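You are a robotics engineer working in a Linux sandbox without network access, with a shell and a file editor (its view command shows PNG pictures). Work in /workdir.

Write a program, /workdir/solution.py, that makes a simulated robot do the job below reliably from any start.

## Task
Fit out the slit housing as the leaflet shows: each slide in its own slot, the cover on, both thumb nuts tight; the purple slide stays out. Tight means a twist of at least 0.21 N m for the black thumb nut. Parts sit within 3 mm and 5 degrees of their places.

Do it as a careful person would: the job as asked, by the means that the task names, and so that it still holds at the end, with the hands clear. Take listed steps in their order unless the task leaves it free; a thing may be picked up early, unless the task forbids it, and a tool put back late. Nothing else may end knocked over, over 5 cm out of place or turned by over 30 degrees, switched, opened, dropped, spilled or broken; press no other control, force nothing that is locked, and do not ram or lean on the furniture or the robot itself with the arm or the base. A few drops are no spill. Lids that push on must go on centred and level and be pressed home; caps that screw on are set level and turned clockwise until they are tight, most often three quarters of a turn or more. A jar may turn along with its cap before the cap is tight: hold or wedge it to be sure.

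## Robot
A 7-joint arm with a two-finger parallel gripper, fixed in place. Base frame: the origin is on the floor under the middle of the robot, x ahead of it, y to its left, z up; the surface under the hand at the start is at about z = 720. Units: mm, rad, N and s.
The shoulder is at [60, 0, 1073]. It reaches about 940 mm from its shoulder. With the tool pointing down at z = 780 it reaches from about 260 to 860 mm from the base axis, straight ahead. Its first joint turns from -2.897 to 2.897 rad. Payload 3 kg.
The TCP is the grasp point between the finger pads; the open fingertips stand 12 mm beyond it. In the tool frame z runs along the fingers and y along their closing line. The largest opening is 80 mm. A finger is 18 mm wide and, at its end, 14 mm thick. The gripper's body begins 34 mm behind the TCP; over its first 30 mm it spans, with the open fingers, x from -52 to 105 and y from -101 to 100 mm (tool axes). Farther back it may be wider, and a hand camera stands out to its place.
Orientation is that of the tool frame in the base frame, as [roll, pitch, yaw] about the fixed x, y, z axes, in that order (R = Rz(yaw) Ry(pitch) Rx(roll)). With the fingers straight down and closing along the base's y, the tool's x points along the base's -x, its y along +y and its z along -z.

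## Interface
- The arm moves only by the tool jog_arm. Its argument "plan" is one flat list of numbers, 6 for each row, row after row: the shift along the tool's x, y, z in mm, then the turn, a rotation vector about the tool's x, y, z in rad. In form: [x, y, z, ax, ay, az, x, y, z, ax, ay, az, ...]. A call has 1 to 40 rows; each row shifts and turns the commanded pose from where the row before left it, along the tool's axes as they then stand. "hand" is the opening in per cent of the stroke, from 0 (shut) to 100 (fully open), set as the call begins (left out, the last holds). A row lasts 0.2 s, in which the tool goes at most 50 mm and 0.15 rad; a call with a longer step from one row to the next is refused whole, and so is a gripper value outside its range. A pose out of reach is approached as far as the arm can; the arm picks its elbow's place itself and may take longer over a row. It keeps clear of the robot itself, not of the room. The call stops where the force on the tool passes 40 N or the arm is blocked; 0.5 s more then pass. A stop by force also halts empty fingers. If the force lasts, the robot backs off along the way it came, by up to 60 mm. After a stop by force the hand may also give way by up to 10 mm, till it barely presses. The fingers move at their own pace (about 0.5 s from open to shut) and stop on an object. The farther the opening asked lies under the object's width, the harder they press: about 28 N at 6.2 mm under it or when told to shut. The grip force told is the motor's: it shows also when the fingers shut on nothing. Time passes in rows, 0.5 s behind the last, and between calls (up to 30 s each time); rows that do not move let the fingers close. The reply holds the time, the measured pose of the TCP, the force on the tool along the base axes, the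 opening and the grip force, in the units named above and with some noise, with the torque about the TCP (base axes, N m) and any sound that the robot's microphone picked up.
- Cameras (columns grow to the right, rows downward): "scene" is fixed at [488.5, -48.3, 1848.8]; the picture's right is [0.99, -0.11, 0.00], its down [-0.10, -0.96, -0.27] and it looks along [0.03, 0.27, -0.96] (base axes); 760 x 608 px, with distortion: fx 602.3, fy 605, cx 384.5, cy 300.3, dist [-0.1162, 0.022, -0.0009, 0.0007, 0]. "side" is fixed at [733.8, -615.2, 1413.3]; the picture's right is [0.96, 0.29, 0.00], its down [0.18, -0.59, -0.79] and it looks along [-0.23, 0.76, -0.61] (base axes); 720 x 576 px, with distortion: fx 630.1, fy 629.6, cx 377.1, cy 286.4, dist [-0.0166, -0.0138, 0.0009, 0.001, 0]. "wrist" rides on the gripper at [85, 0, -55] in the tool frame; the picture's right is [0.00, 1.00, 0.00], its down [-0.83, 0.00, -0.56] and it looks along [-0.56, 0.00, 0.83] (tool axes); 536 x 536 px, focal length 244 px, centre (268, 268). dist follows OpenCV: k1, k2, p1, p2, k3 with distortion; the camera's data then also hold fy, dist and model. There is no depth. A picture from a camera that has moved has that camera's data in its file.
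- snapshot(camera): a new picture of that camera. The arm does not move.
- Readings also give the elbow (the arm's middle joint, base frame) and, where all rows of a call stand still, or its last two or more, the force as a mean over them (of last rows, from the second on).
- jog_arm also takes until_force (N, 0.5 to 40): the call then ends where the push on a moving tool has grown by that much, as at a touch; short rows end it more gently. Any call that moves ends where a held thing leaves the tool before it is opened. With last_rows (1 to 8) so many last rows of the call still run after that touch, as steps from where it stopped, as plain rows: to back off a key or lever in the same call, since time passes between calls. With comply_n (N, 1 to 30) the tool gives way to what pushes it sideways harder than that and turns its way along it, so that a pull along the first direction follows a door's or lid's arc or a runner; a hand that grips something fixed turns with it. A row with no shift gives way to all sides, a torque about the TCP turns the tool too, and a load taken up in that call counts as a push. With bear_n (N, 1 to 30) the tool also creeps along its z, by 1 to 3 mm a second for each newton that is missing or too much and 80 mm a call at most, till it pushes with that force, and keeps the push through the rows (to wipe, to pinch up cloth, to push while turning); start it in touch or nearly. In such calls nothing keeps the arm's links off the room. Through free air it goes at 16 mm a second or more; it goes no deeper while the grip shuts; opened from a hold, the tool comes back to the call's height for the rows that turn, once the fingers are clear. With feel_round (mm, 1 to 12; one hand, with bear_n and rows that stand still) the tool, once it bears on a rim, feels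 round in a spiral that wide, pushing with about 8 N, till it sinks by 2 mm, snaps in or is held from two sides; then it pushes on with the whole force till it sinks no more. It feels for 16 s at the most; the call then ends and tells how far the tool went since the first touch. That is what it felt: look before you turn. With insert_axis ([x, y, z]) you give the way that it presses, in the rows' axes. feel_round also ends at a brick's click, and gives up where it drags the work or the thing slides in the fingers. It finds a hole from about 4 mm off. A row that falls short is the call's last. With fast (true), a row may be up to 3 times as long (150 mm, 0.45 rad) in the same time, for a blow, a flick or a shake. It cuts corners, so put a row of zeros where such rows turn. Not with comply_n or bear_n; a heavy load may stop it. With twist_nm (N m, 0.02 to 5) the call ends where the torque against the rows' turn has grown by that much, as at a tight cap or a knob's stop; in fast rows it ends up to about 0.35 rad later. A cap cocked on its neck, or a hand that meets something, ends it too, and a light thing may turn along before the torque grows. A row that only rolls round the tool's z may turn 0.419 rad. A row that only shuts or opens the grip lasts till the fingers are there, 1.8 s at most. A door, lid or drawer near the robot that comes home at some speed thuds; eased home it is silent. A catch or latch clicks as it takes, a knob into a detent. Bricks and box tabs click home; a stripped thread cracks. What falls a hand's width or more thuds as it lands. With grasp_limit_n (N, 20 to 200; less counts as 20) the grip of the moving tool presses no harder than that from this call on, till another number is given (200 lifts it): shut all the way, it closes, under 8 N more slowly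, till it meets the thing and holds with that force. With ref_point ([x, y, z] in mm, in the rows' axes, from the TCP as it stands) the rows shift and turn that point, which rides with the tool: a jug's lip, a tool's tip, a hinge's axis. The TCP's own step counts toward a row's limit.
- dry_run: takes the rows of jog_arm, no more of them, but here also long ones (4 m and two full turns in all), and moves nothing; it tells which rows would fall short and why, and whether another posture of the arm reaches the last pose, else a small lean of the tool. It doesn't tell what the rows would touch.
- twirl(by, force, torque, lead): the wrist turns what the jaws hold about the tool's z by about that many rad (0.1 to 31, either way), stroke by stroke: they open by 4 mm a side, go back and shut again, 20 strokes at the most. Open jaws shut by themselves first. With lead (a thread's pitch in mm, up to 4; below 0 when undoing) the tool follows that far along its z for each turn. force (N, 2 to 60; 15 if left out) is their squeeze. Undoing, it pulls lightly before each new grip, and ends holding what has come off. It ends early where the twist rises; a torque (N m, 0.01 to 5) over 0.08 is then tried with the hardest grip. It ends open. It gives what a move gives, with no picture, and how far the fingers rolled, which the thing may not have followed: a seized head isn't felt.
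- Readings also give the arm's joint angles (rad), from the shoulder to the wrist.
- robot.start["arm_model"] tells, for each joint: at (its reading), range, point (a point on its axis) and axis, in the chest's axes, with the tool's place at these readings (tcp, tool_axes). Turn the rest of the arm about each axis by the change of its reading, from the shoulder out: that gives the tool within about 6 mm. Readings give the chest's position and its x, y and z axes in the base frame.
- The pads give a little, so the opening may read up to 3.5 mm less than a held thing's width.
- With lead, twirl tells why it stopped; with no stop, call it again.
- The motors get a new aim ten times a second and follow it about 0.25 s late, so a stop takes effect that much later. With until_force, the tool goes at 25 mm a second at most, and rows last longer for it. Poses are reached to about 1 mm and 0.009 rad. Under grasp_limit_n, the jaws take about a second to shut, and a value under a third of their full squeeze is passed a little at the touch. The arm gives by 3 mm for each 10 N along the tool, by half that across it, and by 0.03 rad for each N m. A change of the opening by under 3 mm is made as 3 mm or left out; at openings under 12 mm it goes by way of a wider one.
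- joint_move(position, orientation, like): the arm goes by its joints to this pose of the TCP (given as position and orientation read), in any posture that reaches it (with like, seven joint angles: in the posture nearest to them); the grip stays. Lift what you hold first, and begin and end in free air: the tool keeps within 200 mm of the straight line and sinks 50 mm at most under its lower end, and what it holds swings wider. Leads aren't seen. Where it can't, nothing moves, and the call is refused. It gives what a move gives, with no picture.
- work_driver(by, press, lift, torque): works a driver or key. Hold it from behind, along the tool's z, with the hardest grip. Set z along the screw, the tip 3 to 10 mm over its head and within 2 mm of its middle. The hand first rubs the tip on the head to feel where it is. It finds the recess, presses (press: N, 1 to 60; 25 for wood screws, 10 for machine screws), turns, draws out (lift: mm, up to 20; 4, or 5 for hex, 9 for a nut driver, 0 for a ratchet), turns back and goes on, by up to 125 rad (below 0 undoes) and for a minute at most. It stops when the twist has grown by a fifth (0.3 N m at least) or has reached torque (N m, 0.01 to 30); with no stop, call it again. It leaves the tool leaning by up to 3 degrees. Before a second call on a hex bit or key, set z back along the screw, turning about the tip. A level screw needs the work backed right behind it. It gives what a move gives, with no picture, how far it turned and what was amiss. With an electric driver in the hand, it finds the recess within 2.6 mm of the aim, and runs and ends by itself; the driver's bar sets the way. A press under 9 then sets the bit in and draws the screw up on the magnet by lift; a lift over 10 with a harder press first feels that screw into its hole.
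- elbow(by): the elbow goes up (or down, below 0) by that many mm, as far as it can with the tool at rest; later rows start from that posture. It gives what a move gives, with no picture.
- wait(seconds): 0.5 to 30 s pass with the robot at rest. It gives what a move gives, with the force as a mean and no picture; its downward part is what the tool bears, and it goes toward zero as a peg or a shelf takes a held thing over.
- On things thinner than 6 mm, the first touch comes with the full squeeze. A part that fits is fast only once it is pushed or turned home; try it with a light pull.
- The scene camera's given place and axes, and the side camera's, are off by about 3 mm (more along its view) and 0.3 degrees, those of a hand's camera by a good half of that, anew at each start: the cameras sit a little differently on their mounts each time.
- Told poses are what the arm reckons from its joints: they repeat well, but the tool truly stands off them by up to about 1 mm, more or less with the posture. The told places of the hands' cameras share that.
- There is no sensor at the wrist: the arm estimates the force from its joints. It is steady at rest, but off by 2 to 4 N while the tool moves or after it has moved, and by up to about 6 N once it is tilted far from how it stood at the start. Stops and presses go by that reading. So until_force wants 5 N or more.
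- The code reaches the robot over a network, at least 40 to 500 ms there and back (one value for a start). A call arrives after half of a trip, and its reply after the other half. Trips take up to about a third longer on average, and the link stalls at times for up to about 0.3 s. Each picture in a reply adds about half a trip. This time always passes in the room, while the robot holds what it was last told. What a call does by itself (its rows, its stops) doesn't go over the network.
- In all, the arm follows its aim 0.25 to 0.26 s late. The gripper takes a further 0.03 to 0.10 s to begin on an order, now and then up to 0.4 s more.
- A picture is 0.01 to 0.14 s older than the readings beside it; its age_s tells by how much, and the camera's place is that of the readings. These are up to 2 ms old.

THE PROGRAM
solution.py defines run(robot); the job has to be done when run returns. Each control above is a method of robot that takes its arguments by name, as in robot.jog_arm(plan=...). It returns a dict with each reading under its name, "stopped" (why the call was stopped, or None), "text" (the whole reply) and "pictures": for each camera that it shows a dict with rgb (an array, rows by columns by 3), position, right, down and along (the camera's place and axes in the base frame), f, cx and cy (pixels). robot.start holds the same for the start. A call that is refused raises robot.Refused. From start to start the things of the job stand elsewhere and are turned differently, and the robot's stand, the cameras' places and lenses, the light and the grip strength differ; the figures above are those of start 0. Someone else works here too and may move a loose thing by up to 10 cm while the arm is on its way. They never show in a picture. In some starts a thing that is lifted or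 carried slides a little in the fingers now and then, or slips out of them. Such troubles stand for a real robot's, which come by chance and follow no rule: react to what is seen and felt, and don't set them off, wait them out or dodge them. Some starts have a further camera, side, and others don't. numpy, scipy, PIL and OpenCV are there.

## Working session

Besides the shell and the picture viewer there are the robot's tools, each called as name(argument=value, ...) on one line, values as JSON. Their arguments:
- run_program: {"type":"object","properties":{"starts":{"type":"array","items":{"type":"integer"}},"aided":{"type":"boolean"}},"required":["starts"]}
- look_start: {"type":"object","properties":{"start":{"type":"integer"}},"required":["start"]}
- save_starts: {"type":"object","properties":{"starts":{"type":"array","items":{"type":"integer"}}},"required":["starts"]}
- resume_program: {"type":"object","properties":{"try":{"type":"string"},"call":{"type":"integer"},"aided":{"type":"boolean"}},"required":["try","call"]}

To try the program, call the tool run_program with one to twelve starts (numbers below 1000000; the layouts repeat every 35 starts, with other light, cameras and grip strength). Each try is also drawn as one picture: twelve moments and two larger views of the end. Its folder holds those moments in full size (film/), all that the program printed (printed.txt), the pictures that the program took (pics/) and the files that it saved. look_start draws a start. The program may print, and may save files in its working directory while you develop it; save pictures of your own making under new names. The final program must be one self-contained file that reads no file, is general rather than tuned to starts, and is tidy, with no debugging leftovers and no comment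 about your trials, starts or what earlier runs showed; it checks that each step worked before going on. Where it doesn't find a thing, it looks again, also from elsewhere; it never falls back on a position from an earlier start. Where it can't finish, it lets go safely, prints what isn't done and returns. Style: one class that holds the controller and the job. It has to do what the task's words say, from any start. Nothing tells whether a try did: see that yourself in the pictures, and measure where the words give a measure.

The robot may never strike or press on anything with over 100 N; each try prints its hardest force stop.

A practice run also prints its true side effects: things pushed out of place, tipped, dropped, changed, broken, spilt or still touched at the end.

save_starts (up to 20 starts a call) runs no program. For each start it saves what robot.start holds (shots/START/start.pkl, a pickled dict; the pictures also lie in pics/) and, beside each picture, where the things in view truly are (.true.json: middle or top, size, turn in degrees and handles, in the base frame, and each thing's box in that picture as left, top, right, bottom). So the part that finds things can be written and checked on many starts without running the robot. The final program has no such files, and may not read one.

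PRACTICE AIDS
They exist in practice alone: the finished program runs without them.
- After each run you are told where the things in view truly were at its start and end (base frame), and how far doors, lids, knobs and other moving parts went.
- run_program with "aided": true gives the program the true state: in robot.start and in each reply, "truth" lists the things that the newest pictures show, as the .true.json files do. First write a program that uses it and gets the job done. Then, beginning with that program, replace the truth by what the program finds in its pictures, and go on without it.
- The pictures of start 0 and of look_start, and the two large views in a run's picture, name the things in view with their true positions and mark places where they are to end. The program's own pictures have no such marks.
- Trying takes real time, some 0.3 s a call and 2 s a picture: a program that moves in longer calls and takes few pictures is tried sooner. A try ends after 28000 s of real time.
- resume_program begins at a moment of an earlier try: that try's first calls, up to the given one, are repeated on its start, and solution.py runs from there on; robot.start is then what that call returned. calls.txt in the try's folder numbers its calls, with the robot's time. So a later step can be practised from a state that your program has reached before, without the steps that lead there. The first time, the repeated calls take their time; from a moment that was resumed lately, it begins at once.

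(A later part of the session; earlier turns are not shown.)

```bash
cd /workdir && ls && wc -l src/*.py && cat build.sh && cat src/00_head.py src/10_models.py
```

```text
H.pkl
base.py
build.sh
cam.py
coarse.py
core.py
dev1.py
dev_common.py
dev_log.py
dev_survey.py
ed.py
g.py
mont.py
off.py
pics
prog.py
runs
s.py
shots
show_truth.py
solution.py
src
start0
t1.py
t10.py
t11.py
t2.py
t3.py
t4.py
t5.py
t6.py
t7.py
t8.py
t9.py
tr.py
v
  230 src/00_head.py
  108 src/10_models.py
  245 src/20_arm.py
  333 src/30_vision.py
  157 src/40_plan.py
  165 src/50_look.py
  217 src/60_hand.py
  114 src/70_job.py
 1569 total
cat src/*.py > core.py; cat core.py dev_log.py > solution.py
"""Fit out the slit housing as its leaflet shows.

The hand's camera surveys the bench, and models of the things are fitted to the
edges in its pictures.  Grips and paths are planned against these models.  Units
are mm, rad and N; a pose is a 4 x 4 matrix in the robot's base frame.
"""
import itertools
from types import SimpleNamespace

import cv2
import numpy as np
from scipy.spatial import KDTree
from scipy.spatial.transform import Rotation

X, Y, Z = np.eye(3)
DEG = np.pi / 180


def shift(x=0.0, y=0.0, z=0.0):
    pose = np.eye(4)
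    pose[:3, 3] = x, y, z
    return pose


def turn(vector):
    pose = np.eye(4)
    pose[:3, :3] = cv2.Rodrigues(np.asarray(vector, float))[0]
    return pose


def flat(x, y, z, yaw):
    return shift(x, y, z) @ turn(yaw * Z)


def spread(xs=(0,), ys=(0,), zs=(0,), yaws=(0,)):
    """Level poses for all combinations of these places and turns."""
    x, y, z, yaw = np.array(list(itertools.product(xs, ys, zs, yaws)), float).T
    poses = np.tile(np.eye(4), (len(x), 1, 1))
    poses[:, :3, :3], poses[:, :3, 3] = Rotation.from_rotvec(yaw[:, None] * Z).as_matrix(), np.c_[x, y, z]
    return poses


def steps(reach, step):
    return np.arange(-round(reach / step), round(reach / step) + 1) * step


def invert(pose):
    return np.linalg.inv(pose)


def raised(pose, height):
    return shift(0, 0, height) @ pose


def place(pose, points):
    return np.asarray(points, float) @ pose[:3, :3].T + pose[:3, 3]


def yaw_of(pose):
    return np.arctan2(pose[1, 0], pose[0, 0])


def lean_of(tool):
    """The angle between the fingers and straight down."""
    return np.arccos(np.clip(-tool[2, 2], -1, 1))


def end_on(in_hand):
    """Whether the hand's camera looks along a held part's z, so that its end hides the rest."""
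    return abs(in_hand[:3, 2] @ CAMERA) > 0.96 * norm(CAMERA)


def rotvec(matrix):
    return Rotation.from_matrix(np.array(matrix[..., :3, :3])).as_rotvec()


def norm(vectors):
    return np.linalg.norm(vectors, axis=-1)


def apart(a, b):
    """Distance and angle between two poses."""
    return norm(a[:3, 3] - b[:3, 3]), norm(rotvec(invert(a) @ b))


def blend(a, b, share):
    pose = a @ turn(share * rotvec(invert(a) @ b))
    pose[:3, 3] = a[:3, 3] + share * (b[:3, 3] - a[:3, 3])
    return pose


def box(x0, x1, y0, y1, z0, z1, pose=np.eye(4)):
    """A box is the pose of its middle, with its half sizes in the last row."""
    solid = pose @ shift((x0 + x1) / 2, (y0 + y1) / 2, (z0 + z1) / 2)
    solid[3, :3] = abs(x1 - x0) / 2, abs(y1 - y0) / 2, abs(z1 - z0) / 2
    return solid


def carry(pose, boxes):
    """The boxes as they stand when their frame has this pose (or these poses)."""
    boxes = np.array(boxes, float).reshape(-1, 4, 4)
    bare = boxes.copy()
    bare[:, 3, :3] = 0
    moved = np.asarray(pose)[..., None, :, :] @ bare
    moved[..., 3, :3] = boxes[:, 3, :3]
    return moved


def point_gaps(points, boxes):
    """Distance from each point to each box."""
    local = np.einsum("...kj,kji->...ki", points[..., None, :] - boxes[:, :3, 3], boxes[:, :3, :3])
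    return norm(np.maximum(abs(local) - boxes[:, 3, :3], 0))


def box_gaps(movers, fixed, offsets=((0, 0, 0),), far=25.0):
    """Least gap, up to `far`, between the fixed boxes and each set of movers (n, m, 4, 4) at each offset."""
    offsets = np.array(offsets, float)
    gaps = np.full((len(movers), len(offsets)), far)
    reach = norm(movers[..., 3, :3])[..., None] + norm(offsets - offsets.mean(0)).max() + far
    n, m, k = np.nonzero(point_gaps(movers[..., :3, 3] + offsets.mean(0), fixed) < reach)
    a, b = movers[n, m], fixed[k]
    own, other = a[:, :3, :3].transpose(0, 2, 1), b[:, :3, :3].transpose(0, 2, 1)
    axes = np.concatenate([own, other, np.cross(own[:, :, None], other[:, None]).reshape(-1, 9, 3)], 1)
    length = norm(axes)[..., None]
    axes = axes / np.maximum(length, 1e-3)
    radius = abs(axes @ a[:, :3, :3]) @ a[:, 3, :3, None] + abs(axes @ b[:, :3, :3]) @ b[:, 3, :3, None]
    gap = abs(axes @ (b[:, :3, 3:] - a[:, :3, 3:] - offsets.T)) - np.where(length > 1e-3, radius, np.inf)
    np.minimum.at(gaps, n, gap.max(1))
    return gaps


def hidden(eye, points, boxes):
    """Whether a box lies between the eye and each point."""
    if not len(boxes) or not len(points):
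        return np.zeros(len(points), bool)
    start = np.einsum("kj,kji->ki", eye - boxes[:, :3, 3], boxes[:, :3, :3])
    ray = np.einsum("nj,kji->nki", points - eye, boxes[:, :3, :3])
    ray[abs(ray) < 1e-9] = 1e-9
    half = boxes[:, 3, :3] - 0.15
    one, two = (-half - start) / ray, (half - start) / ray
    enter, leave = np.minimum(one, two).max(-1), np.maximum(one, two).min(-1)
    return ((enter < leave) & (enter < 1) & (enter > 0)).any(1)


def edge(a, b, one, two=None, dark=(0, 0, 0), step=3.0, radius=0.0):
    """Points on an edge: place, direction, the normals of its faces, its dark side if known, and its rounding."""
    a, b = np.array(a, float), np.array(b, float)
    count = max(2, round(norm(b - a) / step))
    along = (b - a) / norm(b - a)
    ends = max(0.08, radius / norm(b - a))
    return [[a + (b - a) * (ends + (1 - 2 * ends) * (i + 0.5) / count), along, one, one if two is None else two, dark,
             [radius] * 3] for i in range(count)]


def box_edges(solid, step=3.0, keep=lambda point: True, radius=0.0):
    axes, half, points = solid[:3, :3].T, solid[3, :3], []
    for i, s, t in itertools.product(range(3), (-1, 1), (-1, 1)):
        j, k = (i + 1) % 3, (i + 2) % 3
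        middle = solid[:3, 3] + s * half[j] * axes[j] + t * half[k] * axes[k]
        if keep(middle):
            points += edge(middle - half[i] * axes[i], middle + half[i] * axes[i], s * axes[j], t * axes[k],
                           step=step, radius=radius)
    return points


def opening_edges(x, half_x, half_y, z, chamfer=(0.0, 0.0), step=5.0):
    """The dark outline of a rectangular hole in a level face; the chamfer is (width, depth)."""
    points = []
    for out, half, along, length in ((X, half_x, Y, half_y), (-X, half_x, Y, half_y),
                                     (Y, half_y, X, half_x), (-Y, half_y, X, half_x)):
        low = x * X + half * out + (z - chamfer[1]) * Z
        slope = chamfer[0] * Z - chamfer[1] * out if chamfer[0] else Z
        points += edge(low - length * along, low + length * along, slope, dark=-out, step=step)
        if chamfer[0]:
            rim = low + chamfer[0] * out + chamfer[1] * Z
            points += edge(rim - length * along, rim + length * along, -slope, dark=-out, step=step)
    return points


def ring(count):
    return [np.cos(a) * X + np.sin(a) * Y for a in np.arange(count) * 2 * np.pi / count]


def hole_edges(x, radius, z):
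    return [[x * X + radius * out + z * Z, np.cross(Z, out), Z, Z, -out, 0 * Z] for out in ring(12)]


def drum_edges(radius, z0, z1, ends):
    """The edges that can outline a dark upright cylinder."""
    points = []
    for out in ring(24):
        side = np.cross(Z, out)
        points += edge(radius * out + z0 * Z, radius * out + z1 * Z, out + 0.13 * side, out - 0.13 * side, -out)
        points += [[radius * out + z * Z, side, up * Z, out, -out - up * Z, 0 * Z]
                   for z, up in ((z0, -1), (z1, 1))[:ends]]
    return points


def drum(radius, z0, z1, x=0.0):
    return [box(-radius, radius, -0.42 * radius, 0.42 * radius, z0, z1, flat(x, 0, 0, a * DEG)) for a in range(0, 180, 45)]


def corners(boxes):
    signs = np.array(list(itertools.product((-1, 1), repeat=3)))
    return np.concatenate([place(solid, signs * solid[3, :3]) for solid in boxes])


def grain_of(rgb):
    """The edges of a picture, with their directions as doubled angles."""
    level = 0.35 + 0.65 * rgb.mean(2, keepdims=True)
    slopes = [cv2.Sobel(rgb, -1, *order, scale=0.125) / level for order in ((1, 0), (0, 1))]
    dx, dy = [2 * slope - slope.mean(2, keepdims=True) for slope in slopes]
    power = (dx * dx + dy * dy).mean(2, keepdims=True)
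    grain = np.dstack([(dx * dx - dy * dy).mean(2), 2 * (dx * dy).mean(2)]) / (power + 0.04 ** 2)
    return cv2.GaussianBlur(grain, (0, 0), 0.7)


def likeness(rgb, colour):
    """From 0 to 1, how much these colours, with the bench as 1, 1, 1, are like the named one."""
    *shares, spread_, dim, bright = COLOURS[colour]
    level = rgb.max(-1)
    off = norm(rgb / (rgb.sum(-1, keepdims=True) + 1e-6) - np.float32(shares)) / spread_
    return np.exp(-off ** 4) * np.clip((level - dim) / 0.2 + 1, 0, 1) * np.clip((bright - level) / 0.12 + 1, 0, 1)


def model(shape, edges=(), screens=(), **more):
    """Boxes to keep clear of, edges to look for, and the boxes that can hide these edges."""
    return SimpleNamespace(shape=shape, edges=np.array(edges, float), screens=list(screens), **{"outline": False, **more})



# The hand, in the tool frame, without its fingers.
HAND = [box(-23, 23, -103, 103, -62, -34), box(-32, 32, -103, 103, -112, -62),
        box(-52, -25, -16, 16, -88, -45), box(-45, 45, -104, 104, -165, -112),
        box(-14, 14, -14, 14, -14, 14, shift(92.5, 0, -68.5) @ turn(-34 * DEG * Y)),
        box(-30, 30, -7, 7, -6, 6, shift(56, 0, -86) @ turn(-24 * DEG * Y))]
ROBOT = box(-90, 140, -85, 85, 0, 1150)  # its foot and shoulder
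TIP = 12.0  # the fingertips stand this far beyond the TCP
PAD = np.array([(x, 0, z) for x in range(-8, 9, 2) for z in range(-9, 12, 2)], float)
DOWN = turn(np.pi * Y)  # fingers down, closing along y, camera on the -x side
CAMERA = np.array([85.0, 0.0, -55.0])
CAMERA_TILT = 34.2 * DEG

# The things.  Slides and cassettes have z from the foot to the tab; the others stand on z = 0.
BENCH_Z = 720.0
TOP = 50.0  # of the housing
SLOTS = (-48.0, -24.0, 0.0, 24.0, 48.0)
POCKETS = (-81.5, 81.5)
STUDS = (-127.5, 127.5)
STUD_TOP = TOP + 20.0
LENGTH, SHOULDER = 59.0, 34.0  # of a slide or cassette, and where its tab begins
TAB = box(-6, 6, -8, 8, SHOULDER + 1, LENGTH)
PLATE = box(-1.5, 1.5, -20, 20, 0, SHOULDER)
CASE = box(-11, 11, -20, 20, 0, SHOULDER)
BODY = box(-145, 145, -30, 30, 0, TOP)
WOOD = box(-100, 100, -35, 35, 0, 32)
LID = box(-145, 145, -27, 27, 0, 6)
REST_TOP = 14.0
BOARD = shift(0, 0, 5.8) @ turn(60 * DEG * X)  # the leaflet's face, from the middle of its lower edge
PRINT = [(-210, 0, 210, 0), (-210, 0, -210, 200), (210, 0, 210, 200), (-202, 8.5, 202, 8.5), (-202, 96.5, 202, 96.5),
         (50, 9, 50, 96), (-103, 9, -103, 96), (56, 25.5, 193, 25.5), (56, 66.5, 193, 66.5), (56, 26, 56, 66)]
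PLAN_VIEW = np.array([124.0, 46.0, 0.0])  # the middle of the leaflet's picture from above
LYING = turn(np.pi / 2 * Y)
ALONG = 2.4 * np.array([(0, 0), (1, 0), (-1, 0), (2, 0), (-2, 0), (0, 0.8), (0, -0.8), (3, 0), (-3, 0)])
AROUND = 1.3 * np.array([(0, 0), (1, 0), (-1, 0), (0, 1), (0, -1), (1, 1), (-1, -1), (1, -1), (-1, 1), (2, 0), (-2, 0)])
KNOB = box(-7, 7, -13.3, 13.3, 12, 26)

# A part also has: the middle of its coloured piece; the ways it rests on the bench; its handles, as a box, the
# axis to close along and a cost; the turns about z that leave it alike; the heights over its seat at which it
# first can touch, at which it is surely caught and from which it may slide home; how far the tool may lean there;
# and the places to try where it meets a rim.
MODELS = {
    "slide": model(
        [PLATE, TAB], box_edges(PLATE, 4, lambda p: p[0] != 0) + box_edges(TAB, 3, radius=1.15), [PLATE, TAB],
        coloured=(0, 0, 46.5), rests=[shift(0, 0, 1.5) @ turn(82.6 * DEG * Y)], spins=[0],
        entry=34, caught=28, fall=21, lean=56, nudges=ALONG,
        handles=[(TAB, 1, 0), (TAB, 0, 0.3), (PLATE, 1, 0.5), (TAB, 2, 0.7), (box(-1.5, 1.5, -8, 8, 0, LENGTH), 2, 0.7)]),
    "cassette": model(
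        [CASE, TAB], box_edges(CASE, 4) + box_edges(TAB, 3, radius=1.15), [CASE, TAB],
        coloured=(0, 0, 17), rests=[np.eye(4), shift(0, 0, 11) @ LYING, shift(0, 0, 20) @ LYING @ turn(np.pi / 2 * Z)],
        spins=[0], entry=34, caught=22, fall=14, lean=56, nudges=ALONG,
        handles=[(TAB, 0, 0), (TAB, 1, 0), (CASE, 1, 0.8), (box(-6, 6, -8, 8, 0, LENGTH), 2, 1.0)]),
    "nut": model(
        drum(13.5, 10, 26) + drum(8.5, 0, 10), drum_edges(13.4, 10, 26, 2) + drum_edges(8.4, 0, 10, 1),
        drum(12, 10.5, 25.5), outline=True,
        coloured=(0, 0, 15), rests=[np.eye(4), shift(0, 0, 13.5) @ LYING, shift(0, 0, 26) @ turn(np.pi * Y)],
        spins=range(0, 180, 15), entry=14, caught=11, fall=0, lean=4, nudges=AROUND, handles=[(KNOB, 1, 0)]),
    "cover": model(
        [LID], box_edges(LID, 8, lambda p: p[2] == 6) + opening_edges(0, 91, 10, 6, step=8)
        + [p for x in STUDS for p in hole_edges(x, 4.7, 6)],
        coloured=(0, 0, 3), rests=[np.eye(4)], spins=[0], entry=25, caught=12, fall=5, lean=40, nudges=AROUND,
        handles=[(box(x - 9, x + 9, -27, 27, 0, 6), 1, abs(x) / 50) for x in (0, -30, 30, -60, 60)]),
    "rest": model([box(-105, 105, -8, 8, 0, 4)] + [box(x - 6, x + 6, -41, 41, 0, REST_TOP) for x in (-105, 105)]),
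    "block": model([WOOD], box_edges(WOOD, 8, lambda p: p[2] == 32)
                   + [p for x in np.arange(-80, 81, 32) for p in opening_edges(x, 2.1, 20.65, 32, (1.25, 1.25), 8)]),
    "housing": model([BODY, box(-165, 165, -50, 50, 0, 6), box(-158, 158, -18, 18, 10, 46), box(145, 172, -13, 13, 14, 42)]
                     + [box(x - 4, x + 4, -4, 4, TOP, STUD_TOP) for x in STUDS]
                     + [box(x - 5, x + 5, y - 5, y + 5, 6, 11) for x in (-155, 155) for y in (-40, 40)],
                     box_edges(BODY, 6, lambda p: p[2] == TOP)
                     + [p for x in SLOTS for p in opening_edges(x, 2.1, 20.65, TOP, (1.25, 1.25), 8)]
                     + [p for x in POCKETS for p in opening_edges(x, 11.6, 20.65, TOP, (1.25, 1.25))]),
    "leaflet": model([box(-211, 211, -1, 301, -6, 1, BOARD), box(-211, 211, 0, 195, 0, 4), box(-150, 150, 120, 195, 0, 200)],
                     [p for u0, v0, u1, v1 in PRINT
                      for p in edge(*place(BOARD, [(u0, v0, 0), (u1, v1, 0)]), BOARD[:3, 2], step=14)]),
    "bench": model([box(-800, 800, -200, 900, -60, 0)]),
    "unknown": model([box(-700, 700, -170, 900, -40, 80), box(-260, 290, 0, 320, -100, 0, shift(0, 45, -6) @ BOARD)]),
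}

# Shares of red, green and blue, their tolerance, and the least and most brightness against the bench.
COLOURS = {
    "red": (0.62, 0.19, 0.19, 0.12, 0.45, 3), "green": (0.20, 0.50, 0.30, 0.10, 0.45, 3),
    "blue": (0.16, 0.27, 0.57, 0.12, 0.45, 3), "purple": (0.32, 0.23, 0.45, 0.08, 0.45, 3),
    "yellow": (0.49, 0.40, 0.11, 0.10, 1.15, 3), "white": (0.325, 0.33, 0.345, 0.05, 1.35, 3),
    "brass": (0.48, 0.38, 0.14, 0.12, 0.3, 3), "black": (0.32, 0.32, 0.36, 0.15, 0, 0.3),
}
SLIDES = ("red", "green", "blue", "yellow", "white")
PARTS = {"red": ("slide", "red"), "green": ("slide", "green"), "blue": ("slide", "blue"), "purple": ("slide", "purple"),
         "first nut": ("nut", "black"), "second nut": ("nut", "black"), "yellow": ("slide", "yellow"),
         "first cassette": ("cassette", "brass"), "second cassette": ("cassette", "brass"), "white": ("slide", "white")}
BENCH_AREA = (-540, 570, -165, 290)  # in the housing's frame: x from, x to, y from, y to

# How far a fit may shift and turn a thing.
ON_TOP = (10, 10, 0.01, 1e-4, 1e-4, 0.2)
FREE = (8, 8, 8, 0.2, 0.2, 0.2)
AS_TAKEN = (0.45, 0.15, 0.45, 0.002, 0.004, 0.002)
SLIPPED = (0.8, 0.2, 0.8, 0.003, 0.05, 0.003)

CLUTTER = box(-900, 900, -900, 900, 0, 45)  # the hand stays over this on its ways, whatever is known to lie there
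LIFT = 72.0  # this far over a grip, the fingers are clear of all that stands on the bench
GRIP_FORCE = 32.0
TWIST = 0.38  # asked of a nut: well over the 0.21 N m that make it tight
PITCH = 1.25  # of the studs' thread

# The camera's places for a survey, looking straight down: x, y, height and half turns, in the housing's frame.
SURVEY = [(-390, 120, 270, 0), (-330, -20, 290, 0), (-190, 30, 300, 0), (-50, 10, 290, 0), (100, 10, 290, 0),
          (330, 10, 300, 1), (190, 10, 300, 1), (50, 10, 290, 1), (-100, 10, 290, 1)]
SECOND_SURVEY = [(-230, -70, 260, 1), (-400, 10, 260, 1), (-450, 170, 260, 0), (-340, 190, 280, 0), (-260, 70, 280, 0),
                 (-110, -60, 250, 0), (20, 40, 280, 0), (150, -60, 250, 0), (290, -50, 260, 1), (410, 70, 260, 1)]
```

```bash
cd /workdir && cat src/20_arm.py
```

```text
class SlitHousingJob:
    """The robot's controller and the job."""

    def __init__(self, robot):
        self.robot = robot
        self.things = {}
        self.held = None  # the name of the part in the hand
        self.in_hand = self.as_taken = np.eye(4)  # its pose in the tool frame, as last seen and as last known to be
        self.held_width = 0.0
        self.views = []
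        self.places = {}  # where each part belongs, in the housing's frame, in the leaflet's order
        self.postures = {}
        self.bench = None
        self.grey = None
        self.mount = np.eye(4)  # the true camera frame in the told one
        self.pinch = np.zeros(3)  # the middle of the pads' touch on it
        self.release = 80.0  # the opening that frees it
        self.done = []
        self.last_seen = {}
        self.failed_grips = []
        self.note(robot.start)
        self.aim = self.pose
        model = robot.start["arm_model"]
        axes, origin = np.array(robot.start["chest axes"]), np.array(robot.start["chest position"])
        self.rest = np.array(model["at"])
        self.low, self.high = np.array(model["range"]).T
        self.pivots = np.array(model["point"]) @ axes + origin
        self.axes = np.array(model["axis"]) @ axes
        self.axes /= norm(self.axes)[:, None]
        self.tool = shift(*(np.array(model["tcp"]) @ axes + origin)) @ turn(
            rotvec((np.array(model["tool_axes"]) @ axes).T))

    # ------------------------------------------------------------ kinematics

    def forward(self, joints):
        """Tool poses, joint pivots and joint axes for rows of joint angles."""
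        count = len(joints)
        rot, origin = np.tile(np.eye(3), (count, 1, 1)), np.zeros((count, 3))
        pivots, axes = np.zeros((count, 7, 3)), np.zeros((count, 7, 3))
        for i, (pivot, axis) in enumerate(zip(self.pivots, self.axes)):
            pivots[:, i], axes[:, i] = rot @ pivot + origin, rot @ axis
            angle = (joints[:, i] - self.rest[i])[:, None, None]
            cross = np.cross(np.eye(3), axis)
            rot = rot @ (np.eye(3) + np.sin(angle) * cross + (1 - np.cos(angle)) * cross @ cross)
            origin = pivots[:, i] - rot @ pivot
        poses = np.tile(np.eye(4), (count, 1, 1))
        poses[:, :3, :3], poses[:, :3, 3] = rot, origin
        return poses @ self.tool, pivots, axes

    def solve(self, goals, joints, rounds=45, ease=0.25, facing=True):
        """Joint angles for the goal poses, or for their places alone, from these seeds; also which were reached."""
        joints = np.array(joints, float)
        goals = np.broadcast_to(goals, (len(joints), 4, 4))
        middle, span = (self.high + self.low) / 2, (self.high - self.low) / 2
        for left in range(rounds, -1, -1):
            poses, pivots, axes = self.forward(joints)
            error = np.hstack([(goals[:, :3, 3] - poses[:, :3, 3]) / 300,
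                               facing * rotvec(goals[:, :3, :3] @ poses[:, :3, :3].transpose(0, 2, 1))])
            if not left:
                return joints, norm(error) < 0.003
            columns = np.concatenate([np.cross(axes, poses[:, None, :3, 3] - pivots) / 300, facing * axes], 2)
            rows = columns.transpose(0, 2, 1)
            drift = -ease * (left > 8) * ((joints - middle) / span) ** 5
            drift[:, 2] -= 0.2 * ease * (left > 8) * joints[:, 2]
            wanted = error[..., None] - rows @ drift[..., None]
            step = drift + (columns @ np.linalg.solve(rows @ columns + 1e-3 * np.eye(6), wanted))[..., 0]
            step /= np.maximum(1, abs(step).max(1, keepdims=True) / 0.4)
            joints = np.clip(joints + step, self.low + 0.04, self.high - 0.04)

    def strain(self, joints):
        """How awkward a posture is: near its joints' ends, stretched, or with the elbow out."""
        room = np.minimum(joints - self.low, self.high - joints)
        return ((np.maximum(0, 0.45 - room) ** 2).sum(-1) * 12 + 0.3 * joints[..., 2] ** 2
                + 0.08 * joints[..., 4] ** 2 + 6 * np.maximum(0, 0.9 - joints[..., 3]) ** 2)

    def posture(self, poses, leave_out=(), seed=None):
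        """The best posture at the first pose from which the arm passes through the others."""
        offset = poses[0][:3, 3] - self.pivots[0]
        bearing = np.arctan2(offset[1], offset[0])
        seeds = [[bearing + swing, 0.4, -swing, 2.0, roll, 0.7, spin] for swing, roll, spin in
                 itertools.product((-0.6, 0, 0.6), (-1.2, 0, 1.2), (-2.6, -0.8, 1.0))]
        first, good = self.solve(poses[0], seeds if seed is None else [seed])
        first = joints = first[good]
        cost = np.zeros(len(first))
        for pose in poses:
            if not len(first):
                return None, np.inf
            after, good = self.solve(pose, joints, 14, 0.1)
            good &= (abs(after - joints).max(1) < 1.2) & (self.link_gaps(after, leave_out) > 5)
            first, joints, cost = first[good], after[good], np.maximum(cost, self.strain(after))[good]
        if not len(first):
            return None, np.inf
        best = np.argmin(cost + 0.02 * abs(first - self.joints).sum(1))
        return first[best], cost[best]

    # ------------------------------------------------------------ clearance

    @staticmethod
    def fingers(opening):
        inner = opening / 2
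        return [part for s in (-1, 1) for part in (
            box(-9, 9, s * inner, s * (inner + 14), -12, TIP),
            box(-10, 10, s * (inner + 2), s * (inner + 21), -22, -12),
            box(-11, 11, s * (inner + 4), s * (inner + 27), -36, -22))]

    def obstacles(self, leave_out=()):
        solids = [carry(thing.pose, thing.shape) for name, thing in self.things.items()
                  if name not in leave_out and name != self.held]
        return np.concatenate(solids) if solids else np.zeros((0, 4, 4))

    def load(self):
        """The boxes of the held part, in the tool frame."""
        if self.held is None:
            return []
        return list(carry(self.in_hand, self.things[self.held].shape))

    def gaps(self, poses, boxes, leave_out=()):
        """Least gap between the things and these boxes of the tool, at each pose."""
        return box_gaps(carry(np.array(poses), boxes), self.obstacles(leave_out))[:, 0]

    def link_gaps(self, joints, leave_out=()):
        """Least gap between the things and the forearm and wrist, taken as balls."""
        poses, pivots, axes = self.forward(joints)
        elbow, wrist, across = pivots[:, 3], pivots[:, 5], axes[:, 5]
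        balls = [wrist + s * across for s in (-45, 0, 55)] + [poses[:, :3, 3] - 215 * poses[:, :3, 2]]
        balls += [elbow + s * (wrist - elbow) for s in (0, 0.25, 0.5, 0.75)]
        radii = np.array([62, 62, 62, 58, 95, 95, 95, 100])
        gaps = point_gaps(np.stack(balls, 1), self.obstacles(leave_out)) - radii[:, None]
        return gaps.min((1, 2), initial=100)

    # ------------------------------------------------------------ motion

    def note(self, reply):
        self.reply = reply
        self.pose = shift(*reply["position"])
        self.pose[:3, :3] = Rotation.from_euler("xyz", reply["orientation"]).as_matrix()
        self.joints = np.array(reply["joint angles"])
        self.width = reply["width"]
        if reply["stopped"] or "out of reach" in reply["text"]:
            self.aim = self.pose
        if self.held and self.width < self.held_width - 4:
            name = self.let_go()
            raise RuntimeError(f"the {name} slipped out of the fingers")

    def let_go(self):
        """Book the held part as lying where the hand has it, until a look tells better."""
        name, self.held = self.held, None
        self.things[name].pose = self.pose @ self.in_hand
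        self.things[name].sure = False
        return name

    def rows(self, goal, pace):
        distance, angle = apart(self.aim, goal)
        count = int(np.clip(np.ceil(max(distance / pace, angle / min(0.12, pace / 100))), 1, 40))
        stations = [blend(self.aim, goal, i / count) for i in range(count + 1)]
        moves = [invert(a) @ b for a, b in zip(stations, stations[1:])]
        return [float(v) for step in moves for v in (*step[:3, 3], *rotvec(step))]

    def line(self, goal, pace=20.0, **options):
        """Move the tool along a straight line; tells why it stopped, if it did."""
        plan = self.rows(goal, pace)
        self.aim = goal
        self.note(self.robot.jog_arm(plan=plan, **options))
        return self.reply["stopped"]

    def feel(self, goal, pace=2.0, force=7.0):
        """Move gently toward the goal until something is met; tells how much of the way is left."""
        return apart(self.pose, goal)[0] if self.line(goal, pace, until_force=force) else 0.0

    def trim(self, goal, pace=5.0):
        """Move gently to the goal and take out what the arm falls short of it; tells whether the way was free."""
        aim = goal
        for _ in range(4):
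            if self.feel(aim, pace, 9.0):
                return False
            distance, angle = apart(self.pose, goal)
            if distance < 0.35 and angle < 0.004:
                break
            aim = goal @ invert(self.pose) @ self.aim
        return True

    def rise(self):
        """Come straight up until the hand and its load are over what stands on the bench."""
        lowest = place(self.pose, corners(self.fingers(self.width) + self.load()))[:, 2].min() - self.bench[2, 3]
        over_housing = point_gaps(self.pose[:3, 3], carry(self.bench, [BODY]))[0] < 60
        height = min(LIFT, LIFT + 20 * over_housing - lowest)
        if height > 8 and self.feel(raised(self.aim, height), 6.0, 18.0) > 15:
            raise RuntimeError("the hand was caught on its way up")

    def set_opening(self, opening, **options):
        self.note(self.robot.jog_arm(plan=[0.0] * 18, hand=float(np.clip(opening / 0.8, 0, 100)), **options))

    def hop(self, pose, joints):
        self.aim = pose
        self.note(self.robot.joint_move(
            position=[float(v) for v in pose[:3, 3]], like=[float(v) for v in joints],
            orientation=[float(v) for v in Rotation.from_matrix(pose[:3, :3]).as_euler("xyz")]))
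        return self.reply["stopped"]

    def detours(self, goal, joints):
        """Rows of postures that may lead to the goal: first the straight and low ones, at last some at random."""
        count = int(max(2, np.ceil(abs(joints - self.joints).max() / 0.55), np.ceil(apart(self.pose, goal)[0] / 170)))
        shares = np.linspace(0, 1, count + 1)[:, None]
        direct = self.joints + shares * (joints - self.joints)
        ways = sorted(itertools.product((0, 25, 50, 90, 150, 240), (0, 60, 130)),
                      key=lambda way: way[0] + way[1] * (4 if self.held else 1))
        for up, back in ways:
            poses = self.forward(direct)[0]
            poses[:, :3, 3] = self.pose[:3, 3] + shares * (goal - self.pose)[:3, 3] + up * Z - back * self.bench[:3, 1]
            stations = self.solve(poses, direct, 6, facing=False)[0]
            yield stations[1:-1]
            if up:
                yield stations
        random = np.random.default_rng(len(self.failed_grips))
        for size in np.linspace(0.1, 0.8, 80):
            swerve = size * (random.normal(0, 0.6, 7) - (0, 0.6, 0, 0.4, 0, 0, 0))
            yield np.clip(direct + (0.3 + 0.7 * np.sin(np.pi * shares)) * swerve, self.low + 0.05, self.high - 0.05)

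    def route(self, goal, joints):
        """Stations of a free way to the goal pose in the given posture."""
        solids = HAND + self.fingers(self.width) + self.load()
        fixed = np.concatenate([self.obstacles(), carry(self.bench, [CLUTTER]), [ROBOT]])
        for stations in self.detours(goal, joints):
            way = np.vstack([self.joints, stations, joints])
            if abs(np.diff(way, axis=0)).max() > 1.1:
                continue
            fine = np.vstack([np.linspace(a, b, 12) for a, b in zip(way, way[1:])])
            gaps = np.minimum(box_gaps(carry(self.forward(fine)[0], solids), fixed)[:, 0], self.link_gaps(fine))
            ends = np.minimum(gaps[0] - 2 + np.arange(len(gaps)), gaps[-1] - 2 + np.arange(len(gaps))[::-1])
            if (gaps > np.minimum(15, ends)).all():
                return list(zip([*self.forward(stations)[0], goal], way[1:]))
        return None

    def travel(self, goal, joints=None):
        """Go through free air to the goal pose."""
        if joints is None:
            joints = self.posture([goal])[0]
        stations = None if joints is None else self.route(goal, joints)
        if stations is None:
            raise RuntimeError("there is no free way for the arm")
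        for pose, station in stations:
            if self.hop(pose, station):
                raise RuntimeError("a move was stopped: " + self.reply["stopped"])
```

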